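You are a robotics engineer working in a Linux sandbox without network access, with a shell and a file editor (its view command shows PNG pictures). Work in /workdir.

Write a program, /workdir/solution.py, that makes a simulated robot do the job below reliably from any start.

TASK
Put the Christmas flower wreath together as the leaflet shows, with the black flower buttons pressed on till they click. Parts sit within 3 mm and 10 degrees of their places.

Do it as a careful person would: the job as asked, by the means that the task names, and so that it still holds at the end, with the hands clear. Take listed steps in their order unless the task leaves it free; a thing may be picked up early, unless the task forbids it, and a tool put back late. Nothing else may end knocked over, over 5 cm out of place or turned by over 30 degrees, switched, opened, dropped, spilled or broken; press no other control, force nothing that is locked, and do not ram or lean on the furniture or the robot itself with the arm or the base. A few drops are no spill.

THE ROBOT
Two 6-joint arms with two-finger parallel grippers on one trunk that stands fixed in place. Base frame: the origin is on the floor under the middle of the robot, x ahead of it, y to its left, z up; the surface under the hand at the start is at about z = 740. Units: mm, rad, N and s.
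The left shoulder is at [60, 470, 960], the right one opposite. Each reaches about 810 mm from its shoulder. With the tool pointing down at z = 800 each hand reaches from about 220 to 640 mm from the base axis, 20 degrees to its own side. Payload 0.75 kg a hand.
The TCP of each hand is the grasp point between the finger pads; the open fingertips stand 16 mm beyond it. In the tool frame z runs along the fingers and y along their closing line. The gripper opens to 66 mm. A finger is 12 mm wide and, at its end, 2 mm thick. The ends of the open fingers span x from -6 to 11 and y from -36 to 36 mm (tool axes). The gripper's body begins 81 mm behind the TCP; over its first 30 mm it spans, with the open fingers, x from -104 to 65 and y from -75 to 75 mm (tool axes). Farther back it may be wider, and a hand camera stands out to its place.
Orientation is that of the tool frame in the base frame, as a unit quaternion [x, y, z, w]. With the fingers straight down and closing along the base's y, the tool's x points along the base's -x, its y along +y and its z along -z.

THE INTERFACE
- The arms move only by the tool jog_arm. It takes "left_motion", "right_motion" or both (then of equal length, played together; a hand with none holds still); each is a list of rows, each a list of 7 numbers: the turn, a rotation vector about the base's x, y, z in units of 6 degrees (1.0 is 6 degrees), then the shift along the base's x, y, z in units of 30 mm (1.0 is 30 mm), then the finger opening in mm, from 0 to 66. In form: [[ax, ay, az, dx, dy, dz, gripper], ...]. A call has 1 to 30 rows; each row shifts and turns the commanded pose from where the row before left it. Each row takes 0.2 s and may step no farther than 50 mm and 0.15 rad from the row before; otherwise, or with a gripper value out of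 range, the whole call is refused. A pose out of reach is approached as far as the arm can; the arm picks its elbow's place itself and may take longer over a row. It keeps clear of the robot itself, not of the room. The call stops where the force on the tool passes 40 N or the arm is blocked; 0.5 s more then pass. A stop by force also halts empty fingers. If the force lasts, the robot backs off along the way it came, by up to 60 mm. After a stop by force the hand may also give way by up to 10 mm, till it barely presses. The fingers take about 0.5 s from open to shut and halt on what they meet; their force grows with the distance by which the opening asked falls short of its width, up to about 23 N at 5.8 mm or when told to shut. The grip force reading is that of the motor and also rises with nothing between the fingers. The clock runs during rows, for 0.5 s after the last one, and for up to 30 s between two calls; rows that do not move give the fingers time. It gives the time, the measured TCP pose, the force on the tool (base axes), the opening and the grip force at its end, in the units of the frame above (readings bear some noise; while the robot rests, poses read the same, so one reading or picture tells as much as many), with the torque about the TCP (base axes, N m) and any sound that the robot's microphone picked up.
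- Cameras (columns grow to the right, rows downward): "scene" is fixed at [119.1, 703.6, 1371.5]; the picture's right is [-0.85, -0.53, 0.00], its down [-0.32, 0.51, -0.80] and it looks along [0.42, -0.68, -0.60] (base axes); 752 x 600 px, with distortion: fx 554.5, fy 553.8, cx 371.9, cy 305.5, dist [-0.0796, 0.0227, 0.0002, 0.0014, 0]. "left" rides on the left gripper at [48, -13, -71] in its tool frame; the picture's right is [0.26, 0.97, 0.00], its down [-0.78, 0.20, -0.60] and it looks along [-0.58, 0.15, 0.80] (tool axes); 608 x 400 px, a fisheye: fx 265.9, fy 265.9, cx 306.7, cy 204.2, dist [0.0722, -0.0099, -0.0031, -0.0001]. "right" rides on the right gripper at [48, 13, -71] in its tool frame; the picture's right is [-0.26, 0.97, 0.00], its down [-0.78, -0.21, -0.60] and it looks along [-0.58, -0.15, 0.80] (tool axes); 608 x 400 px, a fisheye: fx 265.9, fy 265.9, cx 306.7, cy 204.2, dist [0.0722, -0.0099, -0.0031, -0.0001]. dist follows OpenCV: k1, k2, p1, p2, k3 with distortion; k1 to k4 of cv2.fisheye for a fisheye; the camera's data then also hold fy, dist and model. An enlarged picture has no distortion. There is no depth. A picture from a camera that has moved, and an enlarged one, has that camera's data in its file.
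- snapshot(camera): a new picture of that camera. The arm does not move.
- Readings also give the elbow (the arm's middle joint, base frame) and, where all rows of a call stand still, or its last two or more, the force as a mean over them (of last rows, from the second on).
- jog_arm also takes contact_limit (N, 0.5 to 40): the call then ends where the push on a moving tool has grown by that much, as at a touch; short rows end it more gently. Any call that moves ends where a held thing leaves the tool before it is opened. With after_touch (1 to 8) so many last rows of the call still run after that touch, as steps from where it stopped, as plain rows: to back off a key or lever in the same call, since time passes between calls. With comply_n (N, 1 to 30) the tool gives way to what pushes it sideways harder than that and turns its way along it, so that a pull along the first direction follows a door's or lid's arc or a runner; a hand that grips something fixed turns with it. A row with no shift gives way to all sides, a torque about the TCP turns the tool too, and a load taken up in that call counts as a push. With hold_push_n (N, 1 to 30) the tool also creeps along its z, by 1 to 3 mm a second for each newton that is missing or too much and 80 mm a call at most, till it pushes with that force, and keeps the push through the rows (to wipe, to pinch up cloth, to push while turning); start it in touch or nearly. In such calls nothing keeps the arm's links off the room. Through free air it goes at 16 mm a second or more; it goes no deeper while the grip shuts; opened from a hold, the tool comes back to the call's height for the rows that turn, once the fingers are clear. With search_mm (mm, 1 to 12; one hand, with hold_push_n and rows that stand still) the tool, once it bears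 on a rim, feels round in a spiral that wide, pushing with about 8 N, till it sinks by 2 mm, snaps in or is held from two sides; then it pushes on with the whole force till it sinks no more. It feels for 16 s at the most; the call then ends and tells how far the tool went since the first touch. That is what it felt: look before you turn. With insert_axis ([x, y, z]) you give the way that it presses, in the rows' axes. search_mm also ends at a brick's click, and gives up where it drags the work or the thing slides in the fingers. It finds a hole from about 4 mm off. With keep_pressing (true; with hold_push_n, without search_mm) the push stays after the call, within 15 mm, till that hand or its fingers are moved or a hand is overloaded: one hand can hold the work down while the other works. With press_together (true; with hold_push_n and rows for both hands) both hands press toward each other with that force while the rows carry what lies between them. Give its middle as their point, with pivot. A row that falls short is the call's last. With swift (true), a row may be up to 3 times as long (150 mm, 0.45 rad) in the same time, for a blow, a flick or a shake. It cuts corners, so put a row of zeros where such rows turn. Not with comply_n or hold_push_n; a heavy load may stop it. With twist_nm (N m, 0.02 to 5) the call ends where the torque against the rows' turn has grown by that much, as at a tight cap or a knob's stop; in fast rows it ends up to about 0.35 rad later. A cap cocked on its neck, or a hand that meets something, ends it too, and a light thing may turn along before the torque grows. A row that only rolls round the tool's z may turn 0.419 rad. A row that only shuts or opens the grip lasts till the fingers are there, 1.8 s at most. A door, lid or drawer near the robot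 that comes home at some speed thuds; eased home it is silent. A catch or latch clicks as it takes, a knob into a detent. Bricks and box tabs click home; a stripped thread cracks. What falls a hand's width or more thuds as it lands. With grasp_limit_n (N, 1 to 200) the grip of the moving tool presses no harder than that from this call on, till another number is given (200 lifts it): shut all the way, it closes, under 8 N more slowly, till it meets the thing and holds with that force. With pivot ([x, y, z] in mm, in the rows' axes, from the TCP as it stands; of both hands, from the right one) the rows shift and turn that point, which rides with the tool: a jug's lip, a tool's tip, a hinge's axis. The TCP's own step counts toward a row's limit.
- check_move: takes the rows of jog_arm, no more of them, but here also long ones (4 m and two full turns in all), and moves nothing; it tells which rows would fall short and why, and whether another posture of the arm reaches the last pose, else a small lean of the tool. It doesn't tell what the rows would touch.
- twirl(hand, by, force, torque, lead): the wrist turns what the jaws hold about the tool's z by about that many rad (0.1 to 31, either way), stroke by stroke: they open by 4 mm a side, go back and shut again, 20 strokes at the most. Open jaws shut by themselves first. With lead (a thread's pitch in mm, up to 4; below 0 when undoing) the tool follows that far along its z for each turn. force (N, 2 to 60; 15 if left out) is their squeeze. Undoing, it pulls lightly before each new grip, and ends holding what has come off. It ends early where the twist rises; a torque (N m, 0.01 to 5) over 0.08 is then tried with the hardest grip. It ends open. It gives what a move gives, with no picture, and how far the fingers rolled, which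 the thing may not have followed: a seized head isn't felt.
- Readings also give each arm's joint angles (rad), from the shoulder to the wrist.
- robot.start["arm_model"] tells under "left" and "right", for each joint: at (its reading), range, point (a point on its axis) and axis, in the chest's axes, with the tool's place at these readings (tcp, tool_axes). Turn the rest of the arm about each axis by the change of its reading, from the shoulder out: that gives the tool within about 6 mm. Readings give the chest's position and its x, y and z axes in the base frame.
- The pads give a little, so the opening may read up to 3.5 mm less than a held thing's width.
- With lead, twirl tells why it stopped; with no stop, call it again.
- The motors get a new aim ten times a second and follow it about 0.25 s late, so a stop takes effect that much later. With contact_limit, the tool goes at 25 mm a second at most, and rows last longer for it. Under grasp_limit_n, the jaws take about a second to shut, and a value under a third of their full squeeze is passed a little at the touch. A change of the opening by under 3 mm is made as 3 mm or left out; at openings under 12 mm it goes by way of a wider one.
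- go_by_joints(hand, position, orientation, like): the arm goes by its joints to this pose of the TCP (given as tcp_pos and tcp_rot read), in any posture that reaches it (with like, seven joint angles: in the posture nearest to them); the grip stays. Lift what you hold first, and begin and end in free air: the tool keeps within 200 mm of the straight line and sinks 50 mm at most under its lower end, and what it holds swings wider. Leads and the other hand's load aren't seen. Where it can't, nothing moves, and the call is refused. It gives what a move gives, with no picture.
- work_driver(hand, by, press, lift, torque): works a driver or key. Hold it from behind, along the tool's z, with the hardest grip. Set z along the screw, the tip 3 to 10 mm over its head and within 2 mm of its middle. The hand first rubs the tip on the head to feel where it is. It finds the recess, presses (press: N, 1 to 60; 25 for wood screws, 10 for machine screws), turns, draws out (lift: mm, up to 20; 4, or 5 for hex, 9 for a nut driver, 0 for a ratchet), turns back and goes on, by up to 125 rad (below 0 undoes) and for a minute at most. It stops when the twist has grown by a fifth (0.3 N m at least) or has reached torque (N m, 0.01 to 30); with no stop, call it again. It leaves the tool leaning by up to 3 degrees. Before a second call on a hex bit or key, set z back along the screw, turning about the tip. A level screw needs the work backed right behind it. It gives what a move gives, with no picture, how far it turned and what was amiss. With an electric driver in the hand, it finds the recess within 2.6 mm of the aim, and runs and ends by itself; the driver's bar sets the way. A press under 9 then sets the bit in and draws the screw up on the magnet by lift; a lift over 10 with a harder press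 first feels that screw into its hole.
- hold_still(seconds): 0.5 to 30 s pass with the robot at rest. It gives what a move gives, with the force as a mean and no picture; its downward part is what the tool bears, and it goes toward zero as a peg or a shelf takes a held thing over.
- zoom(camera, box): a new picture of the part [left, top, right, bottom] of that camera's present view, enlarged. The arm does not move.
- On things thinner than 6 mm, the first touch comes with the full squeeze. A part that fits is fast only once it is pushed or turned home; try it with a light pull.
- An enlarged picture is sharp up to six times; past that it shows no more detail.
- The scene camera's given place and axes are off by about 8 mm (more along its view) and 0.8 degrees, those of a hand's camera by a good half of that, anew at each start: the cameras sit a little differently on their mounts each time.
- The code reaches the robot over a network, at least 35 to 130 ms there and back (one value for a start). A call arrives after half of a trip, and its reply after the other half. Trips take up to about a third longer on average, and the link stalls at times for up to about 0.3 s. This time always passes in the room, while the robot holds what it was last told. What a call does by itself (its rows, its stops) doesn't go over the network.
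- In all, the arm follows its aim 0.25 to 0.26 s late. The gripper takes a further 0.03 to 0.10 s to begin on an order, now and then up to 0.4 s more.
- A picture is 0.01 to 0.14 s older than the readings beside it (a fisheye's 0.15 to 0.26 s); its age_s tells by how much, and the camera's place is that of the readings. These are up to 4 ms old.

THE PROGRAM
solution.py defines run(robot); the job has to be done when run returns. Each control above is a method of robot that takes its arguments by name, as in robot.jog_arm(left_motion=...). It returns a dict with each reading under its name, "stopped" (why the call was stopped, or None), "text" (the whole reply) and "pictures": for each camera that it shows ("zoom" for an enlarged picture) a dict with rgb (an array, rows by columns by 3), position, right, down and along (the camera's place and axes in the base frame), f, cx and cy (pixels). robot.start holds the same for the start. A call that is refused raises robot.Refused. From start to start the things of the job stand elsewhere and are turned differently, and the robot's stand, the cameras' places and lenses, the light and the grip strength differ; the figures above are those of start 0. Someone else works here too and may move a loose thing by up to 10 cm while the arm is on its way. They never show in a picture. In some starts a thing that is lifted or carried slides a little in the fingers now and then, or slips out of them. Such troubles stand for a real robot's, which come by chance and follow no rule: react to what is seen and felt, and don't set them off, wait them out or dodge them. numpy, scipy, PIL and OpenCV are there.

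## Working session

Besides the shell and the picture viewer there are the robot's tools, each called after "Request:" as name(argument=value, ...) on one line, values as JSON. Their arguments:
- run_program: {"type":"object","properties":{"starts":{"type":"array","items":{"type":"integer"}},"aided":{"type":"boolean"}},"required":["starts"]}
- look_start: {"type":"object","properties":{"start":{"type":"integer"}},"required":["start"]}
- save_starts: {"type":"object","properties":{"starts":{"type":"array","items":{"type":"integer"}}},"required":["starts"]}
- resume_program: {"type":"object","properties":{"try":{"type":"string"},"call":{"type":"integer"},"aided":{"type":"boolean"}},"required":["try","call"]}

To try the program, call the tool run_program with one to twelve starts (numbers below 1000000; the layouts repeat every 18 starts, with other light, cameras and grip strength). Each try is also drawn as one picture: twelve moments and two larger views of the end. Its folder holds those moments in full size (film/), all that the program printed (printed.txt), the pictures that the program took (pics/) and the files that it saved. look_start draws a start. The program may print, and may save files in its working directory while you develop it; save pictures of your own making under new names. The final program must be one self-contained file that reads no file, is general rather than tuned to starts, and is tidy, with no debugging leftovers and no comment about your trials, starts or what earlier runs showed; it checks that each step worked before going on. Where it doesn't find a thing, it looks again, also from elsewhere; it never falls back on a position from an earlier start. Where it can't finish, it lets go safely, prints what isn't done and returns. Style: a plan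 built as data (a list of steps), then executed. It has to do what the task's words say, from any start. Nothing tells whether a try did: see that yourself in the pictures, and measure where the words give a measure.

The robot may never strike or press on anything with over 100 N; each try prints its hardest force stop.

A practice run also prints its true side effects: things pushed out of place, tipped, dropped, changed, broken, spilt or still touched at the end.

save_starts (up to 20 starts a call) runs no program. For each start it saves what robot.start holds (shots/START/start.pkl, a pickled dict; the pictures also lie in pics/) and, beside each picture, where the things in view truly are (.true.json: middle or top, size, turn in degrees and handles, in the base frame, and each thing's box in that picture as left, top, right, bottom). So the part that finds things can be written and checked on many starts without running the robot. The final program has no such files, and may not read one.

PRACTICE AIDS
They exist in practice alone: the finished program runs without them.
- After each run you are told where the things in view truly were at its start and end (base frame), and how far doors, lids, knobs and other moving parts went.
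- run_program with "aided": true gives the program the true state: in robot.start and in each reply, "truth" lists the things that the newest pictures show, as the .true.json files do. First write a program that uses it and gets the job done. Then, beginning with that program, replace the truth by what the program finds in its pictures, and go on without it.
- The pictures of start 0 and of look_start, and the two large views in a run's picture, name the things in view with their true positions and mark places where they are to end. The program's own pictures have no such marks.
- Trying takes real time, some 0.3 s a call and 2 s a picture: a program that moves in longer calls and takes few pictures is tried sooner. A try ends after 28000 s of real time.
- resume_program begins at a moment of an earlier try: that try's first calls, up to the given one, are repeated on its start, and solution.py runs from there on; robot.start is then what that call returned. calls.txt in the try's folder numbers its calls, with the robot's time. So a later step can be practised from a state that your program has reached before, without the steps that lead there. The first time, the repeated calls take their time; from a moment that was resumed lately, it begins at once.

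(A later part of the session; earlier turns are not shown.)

Request:
run_program(starts=[131,137,139,140,142,143,104,108,111,115,117,120])

```text
start 131: the program ran to its end; ended at 1557 s after 1045 calls; force stops 0; side effects: none; picture: runs/032_start131/film.png
truly, at the start (base frame, mm): wreath ring middle [427.0, 84.0, 759.0], turned 178.0 degrees; wooden leaf pair middle [330.0, 554.0, 760.0], turned 178.0 degrees; pink wooden flower middle [497.0, 485.0, 760.0], turned 88.0 degrees; holly collar middle [329.0, -156.0, 761.0], turned 124.0 degrees; red battery candle middle [501.0, -110.0, 794.0], turned 94.0 degrees; wooden leaf pair middle [327.0, 490.0, 760.0], turned 178.0 degrees; orange wooden flower middle [423.0, 552.0, 760.0], turned 113.0 degrees; holly collar middle [336.0, -255.0, 761.0], turned 124.0 degrees; red battery candle middle [505.0, -166.0, 794.0], turned 94.0 degrees; wooden leaf pair middle [325.0, 426.0, 760.0], turned 178.0 degrees; teal wooden flower middle [418.0, 424.0, 760.0], turned 138.0 degrees; holly collar middle [419.0, -149.0, 761.0], turned 124.0 degrees; red battery candle middle [509.0, -222.0, 794.0], turned 94.0 degrees; wooden leaf pair middle [323.0, 362.0, 760.0], turned 178.0 degrees; yellow wooden flower middle [491.0, 356.0, 760.0], turned 163.0 degrees; holly collar middle [426.0, -249.0, 761.0], turned 124.0 degrees
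truly, at the end (base frame, mm): wreath ring middle [384.0, 58.0, 759.0], turned 107.0 degrees; wooden leaf pair middle [402.0, -38.0, 758.0], turned -23.0 degrees; pink wooden flower middle [465.0, 83.0, 766.0], turned 160.0 degrees; holly collar middle [329.0, -31.0, 759.0], turned -178.0 degrees; red battery candle middle [288.0, 100.0, 801.0], turned 110.0 degrees; wooden leaf pair middle [467.0, 83.0, 758.0], turned 67.0 degrees; orange wooden flower middle [346.0, 145.0, 766.0], turned -109.0 degrees; holly collar middle [460.0, 9.0, 759.0], turned 152.0 degrees; red battery candle middle [460.0, 9.0, 801.0], turned 128.0 degrees; wooden leaf pair middle [346.0, 147.0, 758.0], turned -23.0 degrees; teal wooden flower middle [282.0, 27.0, 766.0], turned 51.0 degrees; holly collar middle [419.0, 140.0, 759.0], turned -58.0 degrees; red battery candle middle [419.0, 140.0, 801.0], turned 68.0 degrees; wooden leaf pair middle [281.0, 26.0, 758.0], turned -113.0 degrees; yellow wooden flower middle [404.0, -38.0, 766.0], turned -1.0 degrees; holly collar middle [288.0, 99.0, 759.0], turned 95.0 degrees
The wreath is complete.

start 137: the program ran to its end; ended at 1343 s after 905 calls; force stops 0; side effects: none; picture: runs/032_start137/film.png
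truly, at the start (base frame, mm): wreath ring middle [438.0, 83.0, 759.0], turned -92.0 degrees; wooden leaf pair middle [324.0, 537.0, 760.0], turned -175.0 degrees; pink wooden flower middle [498.0, 489.0, 760.0], turned 95.0 degrees; holly collar middle [359.0, -138.0, 761.0], turned 119.0 degrees; red battery candle middle [534.0, -106.0, 794.0], turned 89.0 degrees; wooden leaf pair middle [329.0, 473.0, 760.0], turned -175.0 degrees; orange wooden flower middle [416.0, 546.0, 760.0], turned 120.0 degrees; holly collar middle [358.0, -238.0, 761.0], turned 119.0 degrees; red battery candle middle [534.0, -162.0, 794.0], turned 89.0 degrees; wooden leaf pair middle [334.0, 409.0, 760.0], turned -175.0 degrees; teal wooden flower middle [427.0, 418.0, 760.0], turned 145.0 degrees; holly collar middle [449.0, -139.0, 761.0], turned 119.0 degrees; red battery candle middle [533.0, -218.0, 794.0], turned 89.0 degrees; wooden leaf pair middle [340.0, 345.0, 760.0], turned -175.0 degrees; yellow wooden flower middle [508.0, 360.0, 760.0], turned 170.0 degrees; holly collar middle [448.0, -239.0, 761.0], turned 119.0 degrees
truly, at the end (base frame, mm): wreath ring middle [378.0, 138.0, 759.0], turned -141.0 degrees; wooden leaf pair middle [460.0, 191.0, 758.0], turned 90.0 degrees; pink wooden flower middle [323.0, 203.0, 766.0], turned -87.0 degrees; holly collar middle [375.0, 33.0, 759.0], turned 142.0 degrees; red battery candle middle [376.0, 33.0, 801.0], turned 112.0 degrees; wooden leaf pair middle [323.0, 205.0, 758.0], turned 1.0 degrees; orange wooden flower middle [312.0, 68.0, 766.0], turned 7.0 degrees; holly collar middle [482.0, 120.0, 759.0], turned -126.0 degrees; red battery candle middle [395.0, 226.0, 801.0], turned 8.0 degrees; wooden leaf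 pair middle [446.0, 54.0, 758.0], turned 0.0 degrees; teal wooden flower middle [448.0, 53.0, 766.0], turned -50.0 degrees; holly collar middle [394.0, 227.0, 759.0], turned -35.0 degrees; red battery candle middle [289.0, 139.0, 801.0], turned -10.0 degrees; wooden leaf pair middle [310.0, 68.0, 758.0], turned -90.0 degrees; yellow wooden flower middle [459.0, 193.0, 766.0], turned 111.0 degrees; holly collar middle [289.0, 139.0, 759.0], turned 55.0 degrees
The wreath is complete.

start 139: the program ran to its end; ended at 1507 s after 974 calls; force stops 0; side effects: none; picture: runs/032_start139/film.png
truly, at the start (base frame, mm): wreath ring middle [426.0, -63.0, 759.0], turned -93.0 degrees; wooden leaf pair middle [314.0, 375.0, 760.0], turned 174.0 degrees; pink wooden flower middle [477.0, 295.0, 760.0], turned 84.0 degrees; holly collar middle [306.0, -292.0, 761.0], turned 119.0 degrees; red battery candle middle [482.0, -260.0, 794.0], turned 89.0 degrees; wooden leaf pair middle [308.0, 311.0, 760.0], turned 174.0 degrees; orange wooden flower middle [407.0, 367.0, 760.0], turned 109.0 degrees; holly collar middle [305.0, -392.0, 761.0], turned 119.0 degrees; red battery candle middle [481.0, -316.0, 794.0], turned 89.0 degrees; wooden leaf pair middle [301.0, 247.0, 760.0], turned 174.0 degrees; teal wooden flower middle [393.0, 239.0, 760.0], turned 134.0 degrees; holly collar middle [396.0, -293.0, 761.0], turned 119.0 degrees; red battery candle middle [481.0, -372.0, 794.0], turned 89.0 degrees; wooden leaf pair middle [295.0, 184.0, 760.0], turned 174.0 degrees; yellow wooden flower middle [462.0, 167.0, 760.0], turned 159.0 degrees; holly collar middle [395.0, -393.0, 761.0], turned 119.0 degrees
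truly, at the end (base frame, mm): wreath ring middle [332.0, -58.0, 759.0], turned 6.0 degrees; wooden leaf pair middle [321.0, 49.0, 758.0], turned 146.0 degrees; pink wooden flower middle [342.0, -142.0, 766.0], turned 60.0 degrees; holly collar middle [392.0, 28.0, 759.0], turned -129.0 degrees; red battery candle middle [270.0, -123.0, 801.0], turned -146.0 degrees; wooden leaf pair middle [235.0, -57.0, 758.0], turned 56.0 degrees; orange wooden flower middle [429.0, -37.0, 766.0], turned 6.0 degrees; holly collar middle [407.0, -108.0, 759.0], turned -99.0 degrees; red battery candle middle [407.0, -109.0, 801.0], turned 96.0 degrees; wooden leaf pair middle [427.0, -37.0, 758.0], turned 56.0 degrees; teal wooden flower middle [323.0, 48.0, 766.0], turned -48.0 degrees; holly collar middle [256.0, 14.0, 759.0], turned 141.0 degrees; red battery candle middle [256.0, 14.0, 801.0], turned 110.0 degrees; wooden leaf pair middle [341.0, -144.0, 758.0], turned 146.0 degrees; yellow wooden flower middle [234.0, -58.0, 766.0], turned -101.0 degrees; holly collar middle [270.0, -122.0, 759.0], turned 171.0 degrees
The wreath is complete.

start 140: the program ran to its end; ended at 1397 s after 933 calls; force stops 0; side effects: none; picture: runs/032_start140/film.png
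truly, at the start (base frame, mm): wreath ring middle [513.0, 59.0, 759.0], turned 178.0 degrees; wooden leaf pair middle [341.0, 486.0, 760.0], turned -179.0 degrees; pink wooden flower middle [512.0, 427.0, 760.0], turned 91.0 degrees; holly collar middle [313.0, -178.0, 761.0], turned 117.0 degrees; red battery candle middle [489.0, -152.0, 794.0], turned 87.0 degrees; wooden leaf pair middle [342.0, 422.0, 760.0], turned -179.0 degrees; orange wooden flower middle [434.0, 489.0, 760.0], turned 116.0 degrees; holly collar middle [308.0, -278.0, 761.0], turned 117.0 degrees; red battery candle middle [487.0, -208.0, 794.0], turned 87.0 degrees; wooden leaf pair middle [344.0, 358.0, 760.0], turned -179.0 degrees; teal wooden flower middle [436.0, 361.0, 760.0], turned 141.0 degrees; holly collar middle [403.0, -182.0, 761.0], turned 117.0 degrees; red battery candle middle [484.0, -264.0, 794.0], turned 87.0 degrees; wooden leaf pair middle [345.0, 294.0, 760.0], turned -179.0 degrees; yellow wooden flower middle [513.0, 298.0, 760.0], turned 166.0 degrees; holly collar middle [398.0, -282.0, 761.0], turned 117.0 degrees
truly, at the end (base frame, mm): wreath ring middle [381.0, 34.0, 759.0], turned -174.0 degrees; wooden leaf pair middle [286.0, 14.0, 758.0], turned 56.0 degrees; pink wooden flower middle [374.0, 121.0, 766.0], turned 22.0 degrees; holly collar middle [458.0, -38.0, 759.0], turned 141.0 degrees; red battery candle middle [321.0, -52.0, 801.0], turned 55.0 degrees; wooden leaf pair middle [373.0, 120.0, 758.0], turned 148.0 degrees; orange wooden flower middle [287.0, 13.0, 766.0], turned -29.0 degrees; holly collar middle [321.0, -52.0, 759.0], turned 171.0 degrees; red battery candle middle [457.0, -38.0, 801.0], turned 110.0 degrees; wooden leaf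 pair middle [479.0, 33.0, 758.0], turned 56.0 degrees; teal wooden flower middle [392.0, -75.0, 766.0], turned -85.0 degrees; holly collar middle [443.0, 99.0, 759.0], turned -9.0 degrees; red battery candle middle [307.0, 85.0, 801.0], turned 126.0 degrees; wooden leaf pair middle [392.0, -74.0, 758.0], turned -34.0 degrees; yellow wooden flower middle [479.0, 35.0, 766.0], turned 77.0 degrees; holly collar middle [307.0, 85.0, 759.0], turned -39.0 degrees
The wreath is complete.

start 142: the program ran to its end; ended at 1480 s after 992 calls; force stops 0; side effects: none; picture: runs/032_start142/film.png
truly, at the start (base frame, mm): wreath ring middle [459.0, 77.0, 759.0], turned 84.0 degrees; wooden leaf pair middle [400.0, 476.0, 760.0], turned -180.0 degrees; pink wooden flower middle [570.0, 414.0, 760.0], turned 90.0 degrees; holly collar middle [371.0, -191.0, 761.0], turned 121.0 degrees; red battery candle middle [545.0, -154.0, 794.0], turned 91.0 degrees; wooden leaf pair middle [400.0, 412.0, 760.0], turned -180.0 degrees; orange wooden flower middle [493.0, 478.0, 760.0], turned 115.0 degrees; holly collar middle [373.0, -291.0, 761.0], turned 121.0 degrees; red battery candle middle [546.0, -210.0, 794.0], turned 91.0 degrees; wooden leaf pair middle [400.0, 348.0, 760.0], turned -180.0 degrees; teal wooden flower middle [493.0, 349.0, 760.0], turned 140.0 degrees; holly collar middle [461.0, -190.0, 761.0], turned 121.0 degrees; red battery candle middle [547.0, -266.0, 794.0], turned 91.0 degrees; wooden leaf pair middle [400.0, 284.0, 760.0], turned -180.0 degrees; yellow wooden flower middle [568.0, 285.0, 760.0], turned 165.0 degrees; holly collar middle [463.0, -290.0, 761.0], turned 121.0 degrees
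truly, at the end (base frame, mm): wreath ring middle [427.0, 24.0, 759.0], turned 97.0 degrees; wooden leaf pair middle [320.0, 11.0, 758.0], turned 57.0 degrees; pink wooden flower middle [511.0, 35.0, 766.0], turned 151.0 degrees; holly collar middle [357.0, -54.0, 759.0], turned 172.0 degrees; red battery candle middle [356.0, -54.0, 801.0], turned 81.0 degrees; wooden leaf pair middle [405.0, 119.0, 758.0], turned 148.0 degrees; orange wooden flower middle [404.0, 120.0, 766.0], turned 96.0 degrees; holly collar middle [493.0, -37.0, 759.0], turned 142.0 degrees; red battery candle middle [492.0, -38.0, 801.0], turned 111.0 degrees; wooden leaf pair middle [512.0, 34.0, 758.0], turned 57.0 degrees; teal wooden flower middle [321.0, 12.0, 766.0], turned 44.0 degrees; holly collar middle [476.0, 99.0, 759.0], turned -8.0 degrees; red battery candle middle [340.0, 83.0, 801.0], turned 112.0 degrees; wooden leaf pair middle [428.0, -74.0, 758.0], turned -34.0 degrees; yellow wooden flower middle [429.0, -74.0, 766.0], turned -11.0 degrees; holly collar middle [340.0, 82.0, 759.0], turned 22.0 degrees
The wreath is complete.

start 143: the program ran to its end; ended at 1240 s after 842 calls; force stops 0; side effects: none; picture: runs/032_start143/film.png
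truly, at the start (base frame, mm): wreath ring middle [392.0, 81.0, 759.0], turned -169.0 degrees; wooden leaf pair middle [300.0, 476.0, 760.0], turned -180.0 degrees; pink wooden flower middle [470.0, 414.0, 760.0], turned 90.0 degrees; holly collar middle [303.0, -192.0, 761.0], turned 127.0 degrees; red battery candle middle [473.0, -137.0, 794.0], turned 97.0 degrees; wooden leaf pair middle [300.0, 412.0, 760.0], turned -180.0 degrees; orange wooden flower middle [393.0, 478.0, 760.0], turned 115.0 degrees; holly collar middle [316.0, -291.0, 761.0], turned 127.0 degrees; red battery candle middle [480.0, -192.0, 794.0], turned 97.0 degrees; wooden leaf pair middle [300.0, 348.0, 760.0], turned -180.0 degrees; teal wooden flower middle [393.0, 349.0, 760.0], turned 140.0 degrees; holly collar middle [393.0, -181.0, 761.0], turned 127.0 degrees; red battery candle middle [487.0, -248.0, 794.0], turned 97.0 degrees; wooden leaf pair middle [300.0, 284.0, 760.0], turned -180.0 degrees; yellow wooden flower middle [468.0, 285.0, 760.0], turned 165.0 degrees; holly collar middle [405.0, -280.0, 761.0], turned 127.0 degrees
truly, at the end (base frame, mm): wreath ring middle [324.0, 27.0, 759.0], turned 148.0 degrees; wooden leaf pair middle [369.0, 100.0, 758.0], turned 110.0 degrees; pink wooden flower middle [367.0, 99.0, 766.0], turned -159.0 degrees; holly collar middle [412.0, 40.0, 759.0], turned -46.0 degrees; red battery candle middle [339.0, -77.0, 801.0], turned 93.0 degrees; wooden leaf pair middle [236.0, 69.0, 758.0], turned 18.0 degrees; orange wooden flower middle [234.0, 70.0, 766.0], turned 148.0 degrees; holly collar middle [296.0, 113.0, 759.0], turned -17.0 degrees; red battery candle middle [223.0, -3.0, 801.0], turned 136.0 degrees; wooden leaf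 pair middle [400.0, -34.0, 758.0], turned 18.0 degrees; teal wooden flower middle [265.0, -66.0, 766.0], turned -121.0 degrees; holly collar middle [339.0, -77.0, 759.0], turned 163.0 degrees; red battery candle middle [413.0, 40.0, 801.0], turned 91.0 degrees; wooden leaf pair middle [266.0, -65.0, 758.0], turned -72.0 degrees; yellow wooden flower middle [401.0, -32.0, 766.0], turned 40.0 degrees; holly collar middle [223.0, -4.0, 759.0], turned -167.0 degrees
The wreath is complete.

start 104: the program ran to its end; ended at 1351 s after 917 calls; force stops 0; side effects: none; picture: runs/032_start104/film.png
truly, at the start (base frame, mm): wreath ring middle [513.0, 59.0, 759.0], turned 178.0 degrees; wooden leaf pair middle [341.0, 486.0, 760.0], turned -179.0 degrees; pink wooden flower middle [512.0, 427.0, 760.0], turned 91.0 degrees; holly collar middle [313.0, -178.0, 761.0], turned 117.0 degrees; red battery candle middle [489.0, -152.0, 794.0], turned 87.0 degrees; wooden leaf pair middle [342.0, 422.0, 760.0], turned -179.0 degrees; orange wooden flower middle [434.0, 489.0, 760.0], turned 116.0 degrees; holly collar middle [308.0, -278.0, 761.0], turned 117.0 degrees; red battery candle middle [487.0, -208.0, 794.0], turned 87.0 degrees; wooden leaf pair middle [344.0, 358.0, 760.0], turned -179.0 degrees; teal wooden flower middle [436.0, 361.0, 760.0], turned 141.0 degrees; holly collar middle [403.0, -182.0, 761.0], turned 117.0 degrees; red battery candle middle [484.0, -264.0, 794.0], turned 87.0 degrees; wooden leaf pair middle [345.0, 294.0, 760.0], turned -179.0 degrees; yellow wooden flower middle [513.0, 298.0, 760.0], turned 166.0 degrees; holly collar middle [398.0, -282.0, 761.0], turned 117.0 degrees
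truly, at the end (base frame, mm): wreath ring middle [395.0, 30.0, 759.0], turned -75.0 degrees; wooden leaf pair middle [431.0, -60.0, 758.0], turned 156.0 degrees; pink wooden flower middle [314.0, 8.0, 766.0], turned -22.0 degrees; holly collar middle [455.0, 117.0, 759.0], turned 0.0 degrees; red battery candle middle [358.0, -51.0, 801.0], turned 104.0 degrees; wooden leaf pair middle [382.0, 127.0, 758.0], turned 155.0 degrees; orange wooden flower middle [432.0, -59.0, 766.0], turned 69.0 degrees; holly collar middle [322.0, 82.0, 759.0], turned -31.0 degrees; red battery candle middle [322.0, 82.0, 801.0], turned 93.0 degrees; wooden leaf pair middle [312.0, 9.0, 758.0], turned 65.0 degrees; teal wooden flower middle [499.0, 57.0, 766.0], turned -129.0 degrees; holly collar middle [490.0, -15.0, 759.0], turned 150.0 degrees; red battery candle middle [490.0, -15.0, 801.0], turned 149.0 degrees; wooden leaf pair middle [500.0, 58.0, 758.0], turned 65.0 degrees; yellow wooden flower middle [380.0, 127.0, 766.0], turned 177.0 degrees; holly collar middle [358.0, -51.0, 759.0], turned 180.0 degrees
The wreath is complete.

start 108: the program ran to its end; ended at 1378 s after 963 calls; force stops 0; side effects: none; picture: runs/032_start108/film.png
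truly, at the start (base frame, mm): wreath ring middle [527.0, -50.0, 759.0], turned -88.0 degrees; wooden leaf pair middle [363.0, 386.0, 760.0], turned -171.0 degrees; pink wooden flower middle [541.0, 351.0, 760.0], turned 99.0 degrees; holly collar middle [369.0, -314.0, 761.0], turned 131.0 degrees; red battery candle middle [535.0, -248.0, 794.0], turned 101.0 degrees; wooden leaf pair middle [373.0, 323.0, 760.0], turned -171.0 degrees; orange wooden flower middle [455.0, 402.0, 760.0], turned 124.0 degrees; holly collar middle [388.0, -412.0, 761.0], turned 131.0 degrees; red battery candle middle [545.0, -303.0, 794.0], turned 101.0 degrees; wooden leaf pair middle [383.0, 260.0, 760.0], turned -171.0 degrees; teal wooden flower middle [474.0, 275.0, 760.0], turned 149.0 degrees; holly collar middle [458.0, -297.0, 761.0], turned 131.0 degrees; red battery candle middle [556.0, -358.0, 794.0], turned 101.0 degrees; wooden leaf pair middle [393.0, 196.0, 760.0], turned -171.0 degrees; yellow wooden flower middle [559.0, 223.0, 760.0], turned 174.0 degrees; holly collar middle [477.0, -395.0, 761.0], turned 131.0 degrees
truly, at the end (base frame, mm): wreath ring middle [421.0, -84.0, 759.0], turned -38.0 degrees; wooden leaf pair middle [351.0, -15.0, 758.0], turned 12.0 degrees; pink wooden flower middle [367.0, -153.0, 766.0], turned -127.0 degrees; holly collar middle [524.0, -63.0, 759.0], turned 8.0 degrees; red battery candle middle [332.0, -87.0, 801.0], turned -162.0 degrees; wooden leaf pair middle [487.0, 2.0, 758.0], turned 102.0 degrees; orange wooden flower middle [506.0, -135.0, 766.0], turned -38.0 degrees; holly collar middle [416.0, 21.0, 759.0], turned -22.0 degrees; red battery candle middle [440.0, -171.0, 801.0], turned 123.0 degrees;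 wooden leaf pair middle [369.0, -152.0, 758.0], turned -78.0 degrees; teal wooden flower middle [488.0, 3.0, 766.0], turned 52.0 degrees; holly collar middle [440.0, -171.0, 759.0], turned 157.0 degrees; red battery candle middle [416.0, 21.0, 801.0], turned 107.0 degrees; wooden leaf pair middle [505.0, -134.0, 758.0], turned -168.0 degrees; yellow wooden flower middle [350.0, -16.0, 766.0], turned -146.0 degrees; holly collar middle [332.0, -87.0, 759.0], turned -172.0 degrees
The wreath is complete.

start 111: the program ran to its end; ended at 1317 s after 902 calls; force stops 0; side effects: none; picture: runs/032_start111/film.png
truly, at the start (base frame, mm): wreath ring middle [518.0, 57.0, 759.0], turned 86.0 degrees; wooden leaf pair middle [347.0, 469.0, 760.0], turned -178.0 degrees; pink wooden flower middle [519.0, 412.0, 760.0], turned 92.0 degrees; holly collar middle [359.0, -216.0, 761.0], turned 137.0 degrees; red battery candle middle [517.0, -133.0, 794.0], turned 107.0 degrees; wooden leaf pair middle [349.0, 405.0, 760.0], turned -178.0 degrees; orange wooden flower middle [440.0, 473.0, 760.0], turned 117.0 degrees; holly collar middle [388.0, -312.0, 761.0], turned 137.0 degrees; red battery candle middle [533.0, -187.0, 794.0], turned 107.0 degrees; wooden leaf pair middle [351.0, 341.0, 760.0], turned -178.0 degrees; teal wooden flower middle [444.0, 345.0, 760.0], turned 142.0 degrees; holly collar middle [445.0, -190.0, 761.0], turned 137.0 degrees; red battery candle middle [549.0, -240.0, 794.0], turned 107.0 degrees; wooden leaf pair middle [353.0, 277.0, 760.0], turned -178.0 degrees; yellow wooden flower middle [521.0, 283.0, 760.0], turned 167.0 degrees; holly collar middle [474.0, -286.0, 761.0], turned 137.0 degrees
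truly, at the end (base frame, mm): wreath ring middle [375.0, 27.0, 759.0], turned 8.0 degrees; wooden leaf pair middle [359.0, 134.0, 758.0], turned -32.0 degrees; pink wooden flower middle [388.0, -57.0, 766.0], turned 62.0 degrees; holly collar middle [296.0, 96.0, 759.0], turned 23.0 degrees; red battery candle middle [316.0, -40.0, 801.0], turned 102.0 degrees; wooden leaf pair middle [470.0, 52.0, 758.0], turned 58.0 degrees; orange wooden flower middle [471.0, 53.0, 766.0], turned 8.0 degrees; holly collar middle [432.0, 116.0, 759.0], turned 53.0 degrees; red battery candle middle [452.0, -20.0, 801.0], turned 132.0 degrees; wooden leaf pair middle [278.0, 24.0, 758.0], turned -122.0 degrees; teal wooden flower middle [361.0, 133.0, 766.0], turned -39.0 degrees; holly collar middle [451.0, -20.0, 759.0], turned -156.0 degrees; red battery candle middle [296.0, 96.0, 801.0], turned 147.0 degrees; wooden leaf pair middle [388.0, -58.0, 758.0], turned 148.0 degrees; yellow wooden flower middle [277.0, 23.0, 766.0], turned -100.0 degrees; holly collar middle [315.0, -39.0, 759.0], turned -127.0 degrees
The wreath is complete.

start 115: the program ran to its end; ended at 1707 s after 1081 calls; force stops 0; side effects: none; picture: runs/032_start115/film.png
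truly, at the start (base frame, mm): wreath ring middle [479.0, 57.0, 759.0], turned 16.0 degrees; wooden leaf pair middle [412.0, 479.0, 760.0], turned 178.0 degrees; pink wooden flower middle [580.0, 411.0, 760.0], turned 88.0 degrees; holly collar middle [391.0, -186.0, 761.0], turned 120.0 degrees; red battery candle middle [566.0, -151.0, 794.0], turned 90.0 degrees; wooden leaf pair middle [410.0, 415.0, 760.0], turned 178.0 degrees; orange wooden flower middle [505.0, 477.0, 760.0], turned 113.0 degrees; holly collar middle [392.0, -286.0, 761.0], turned 120.0 degrees; red battery candle middle [566.0, -207.0, 794.0], turned 90.0 degrees; wooden leaf pair middle [407.0, 351.0, 760.0], turned 178.0 degrees; teal wooden flower middle [500.0, 349.0, 760.0], turned 138.0 degrees; holly collar middle [481.0, -185.0, 761.0], turned 120.0 degrees; red battery candle middle [566.0, -263.0, 794.0], turned 90.0 degrees; wooden leaf pair middle [405.0, 287.0, 760.0], turned 178.0 degrees; yellow wooden flower middle [573.0, 282.0, 760.0], turned 163.0 degrees; holly collar middle [482.0, -285.0, 761.0], turned 120.0 degrees
truly, at the end (base frame, mm): 
Stopped, because the leaf pair is not in the hand.
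Not mounted: a leaf pair
Not mounted: pink flower
Not mounted: orange flower
Not mounted: teal flower
Not mounted: yellow flower
Not mounted: a button
Not mounted: a button
Not mounted: a button
Not mounted: a button
Not mounted: a collar
Not mounted: a collar
Not mounted: a collar
Not mounted: a collar
Not mounted: a candle
Not mounted: a candle
Not mounted: a candle
Not mounted: a candle

start 117: the program ran to its end; ended at 1554 s after 1051 calls; force stops 0; side effects: none; picture: runs/032_start117/film.png
truly, at the start (base frame, mm): wreath ring middle [528.0, -56.0, 759.0], turned -83.0 degrees; wooden leaf pair middle [367.0, 381.0, 760.0], turned -173.0 degrees; pink wooden flower middle [543.0, 339.0, 760.0], turned 97.0 degrees; holly collar middle [386.0, -290.0, 761.0], turned 117.0 degrees; red battery candle middle [562.0, -263.0, 794.0], turned 87.0 degrees; wooden leaf pair middle [374.0, 318.0, 760.0], turned -173.0 degrees; orange wooden flower middle [460.0, 393.0, 760.0], turned 122.0 degrees; holly collar middle [381.0, -389.0, 761.0], turned 117.0 degrees; red battery candle middle [559.0, -319.0, 794.0], turned 87.0 degrees; wooden leaf pair middle [382.0, 254.0, 760.0], turned -173.0 degrees; teal wooden flower middle [474.0, 266.0, 760.0], turned 147.0 degrees; holly collar middle [475.0, -294.0, 761.0], turned 117.0 degrees; red battery candle middle [557.0, -375.0, 794.0], turned 87.0 degrees; wooden leaf pair middle [389.0, 191.0, 760.0], turned -173.0 degrees; yellow wooden flower middle [556.0, 210.0, 760.0], turned 172.0 degrees; holly collar middle [471.0, -393.0, 761.0], turned 117.0 degrees
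truly, at the end (base frame, mm): wreath ring middle [427.0, -91.0, 759.0], turned -45.0 degrees; wooden leaf pair middle [366.0, -15.0, 758.0], turned 5.0 degrees; pink wooden flower middle [364.0, -153.0, 766.0], turned -135.0 degrees; holly collar middle [436.0, 13.0, 759.0], turned 30.0 degrees; red battery candle middle [434.0, -180.0, 801.0], turned 73.0 degrees; wooden leaf pair middle [504.0, -15.0, 758.0], turned 92.0 degrees; orange wooden flower middle [504.0, -153.0, 766.0], turned -45.0 degrees; holly collar middle [532.0, -84.0, 759.0], turned -60.0 degrees; red battery candle middle [337.0, -82.0, 801.0], turned 58.0 degrees; wooden leaf pair middle [503.0, -152.0, 758.0], turned -174.0 degrees; teal wooden flower middle [505.0, -14.0, 766.0], turned 45.0 degrees; holly collar middle [434.0, -180.0, 759.0], turned 149.0 degrees; red battery candle middle [435.0, 14.0, 801.0], turned 78.0 degrees; wooden leaf pair middle [366.0, -152.0, 758.0], turned -85.0 degrees; yellow wooden flower middle [365.0, -15.0, 766.0], turned -153.0 degrees; holly collar middle [338.0, -82.0, 759.0], turned 59.0 degrees
The wreath is complete.

start 120: the program ran to its end; ended at 1645 s after 1156 calls; force stops 0; side effects: none; picture: runs/032_start120/film.png
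truly, at the start (base frame, mm): wreath ring middle [540.0, -39.0, 759.0], turned 84.0 degrees; wooden leaf pair middle [432.0, 373.0, 760.0], turned 175.0 degrees; pink wooden flower middle [595.0, 295.0, 760.0], turned 85.0 degrees; holly collar middle [373.0, -304.0, 761.0], turned 127.0 degrees; red battery candle middle [543.0, -250.0, 794.0], turned 97.0 degrees; wooden leaf pair middle [426.0, 309.0, 760.0], turned 175.0 degrees; orange wooden flower middle [525.0, 365.0, 760.0], turned 110.0 degrees; holly collar middle [384.0, -403.0, 761.0], turned 127.0 degrees; red battery candle middle [549.0, -306.0, 794.0], turned 97.0 degrees; wooden leaf pair middle [420.0, 245.0, 760.0], turned 175.0 degrees; teal wooden flower middle [512.0, 238.0, 760.0], turned 135.0 degrees; holly collar middle [462.0, -294.0, 761.0], turned 127.0 degrees; red battery candle middle [556.0, -361.0, 794.0], turned 97.0 degrees; wooden leaf pair middle [414.0, 182.0, 760.0], turned 175.0 degrees; yellow wooden flower middle [581.0, 166.0, 760.0], turned 160.0 degrees; holly collar middle [474.0, -393.0, 761.0], turned 127.0 degrees
truly, at the end (base frame, mm): wreath ring middle [450.0, -77.0, 759.0], turned 125.0 degrees; wooden leaf pair middle [362.0, -139.0, 758.0], turned 85.0 degrees; pink wooden flower middle [522.0, -29.0, 766.0], turned -37.0 degrees; holly collar middle [459.0, 13.0, 759.0], turned -40.0 degrees; red battery candle middle [425.0, -179.0, 801.0], turned 131.0 degrees; wooden leaf pair middle [386.0, -4.0, 758.0], turned 175.0 degrees; orange wooden flower middle [385.0, -3.0, 766.0], turned 125.0 degrees; holly collar middle [537.0, -100.0, 759.0], turned -10.0 degrees; red battery candle middle [346.0, -66.0, 801.0], turned 73.0 degrees; wooden leaf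 pair middle [521.0, -27.0, 758.0], turned 86.0 degrees; teal wooden flower middle [362.0, -138.0, 766.0], turned 72.0 degrees; holly collar middle [346.0, -66.0, 759.0], turned 170.0 degrees; red battery candle middle [537.0, -100.0, 801.0], turned 88.0 degrees; wooden leaf pair middle [497.0, -163.0, 758.0], turned -5.0 degrees; yellow wooden flower middle [498.0, -163.0, 766.0], turned 17.0 degrees; holly collar middle [424.0, -179.0, 759.0], turned -160.0 degrees
The wreath is complete.
```

```bash
cd /workdir; ls; ls runs | tail -20; wc -l src/* ; cat dev/n.sh; cat runs/032_start115/printed.txt | tail -20
```

```text
__pycache__
dev
pics
runs
shots
solution.py
src
start0
030_start115
030_start116
030_start117
030_start118
030_start120
030_start123
031_start112
031_start120
032_start104
032_start108
032_start111
032_start115
032_start117
032_start120
032_start131
032_start137
032_start139
032_start140
032_start142
032_start143
   96 src/10_head.py
  255 src/20_shapes.py
  144 src/30_vision.py
  331 src/40_find.py
  303 src/50_arm.py
  104 src/60_slide.py
  734 src/70_job.py
 1967 total
#!/bin/bash
# n.sh run [extra pattern] : short notes
grep -E "STEP|TROUBLE|STOP|CHECK|HEARD|REFUSED|Error|cpu|plan|spot${2:+|$2}" /workdir/runs/$1*/notes.txt | cut -c1-170
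Stopped, because the leaf pair is not in the hand.
Not mounted: a leaf pair
Not mounted: pink flower
Not mounted: orange flower
Not mounted: teal flower
Not mounted: yellow flower
Not mounted: a button
Not mounted: a button
Not mounted: a button
Not mounted: a button
Not mounted: a collar
Not mounted: a collar
Not mounted: a collar
Not mounted: a collar
Not mounted: a candle
Not mounted: a candle
Not mounted: a candle
Not mounted: a candle
```

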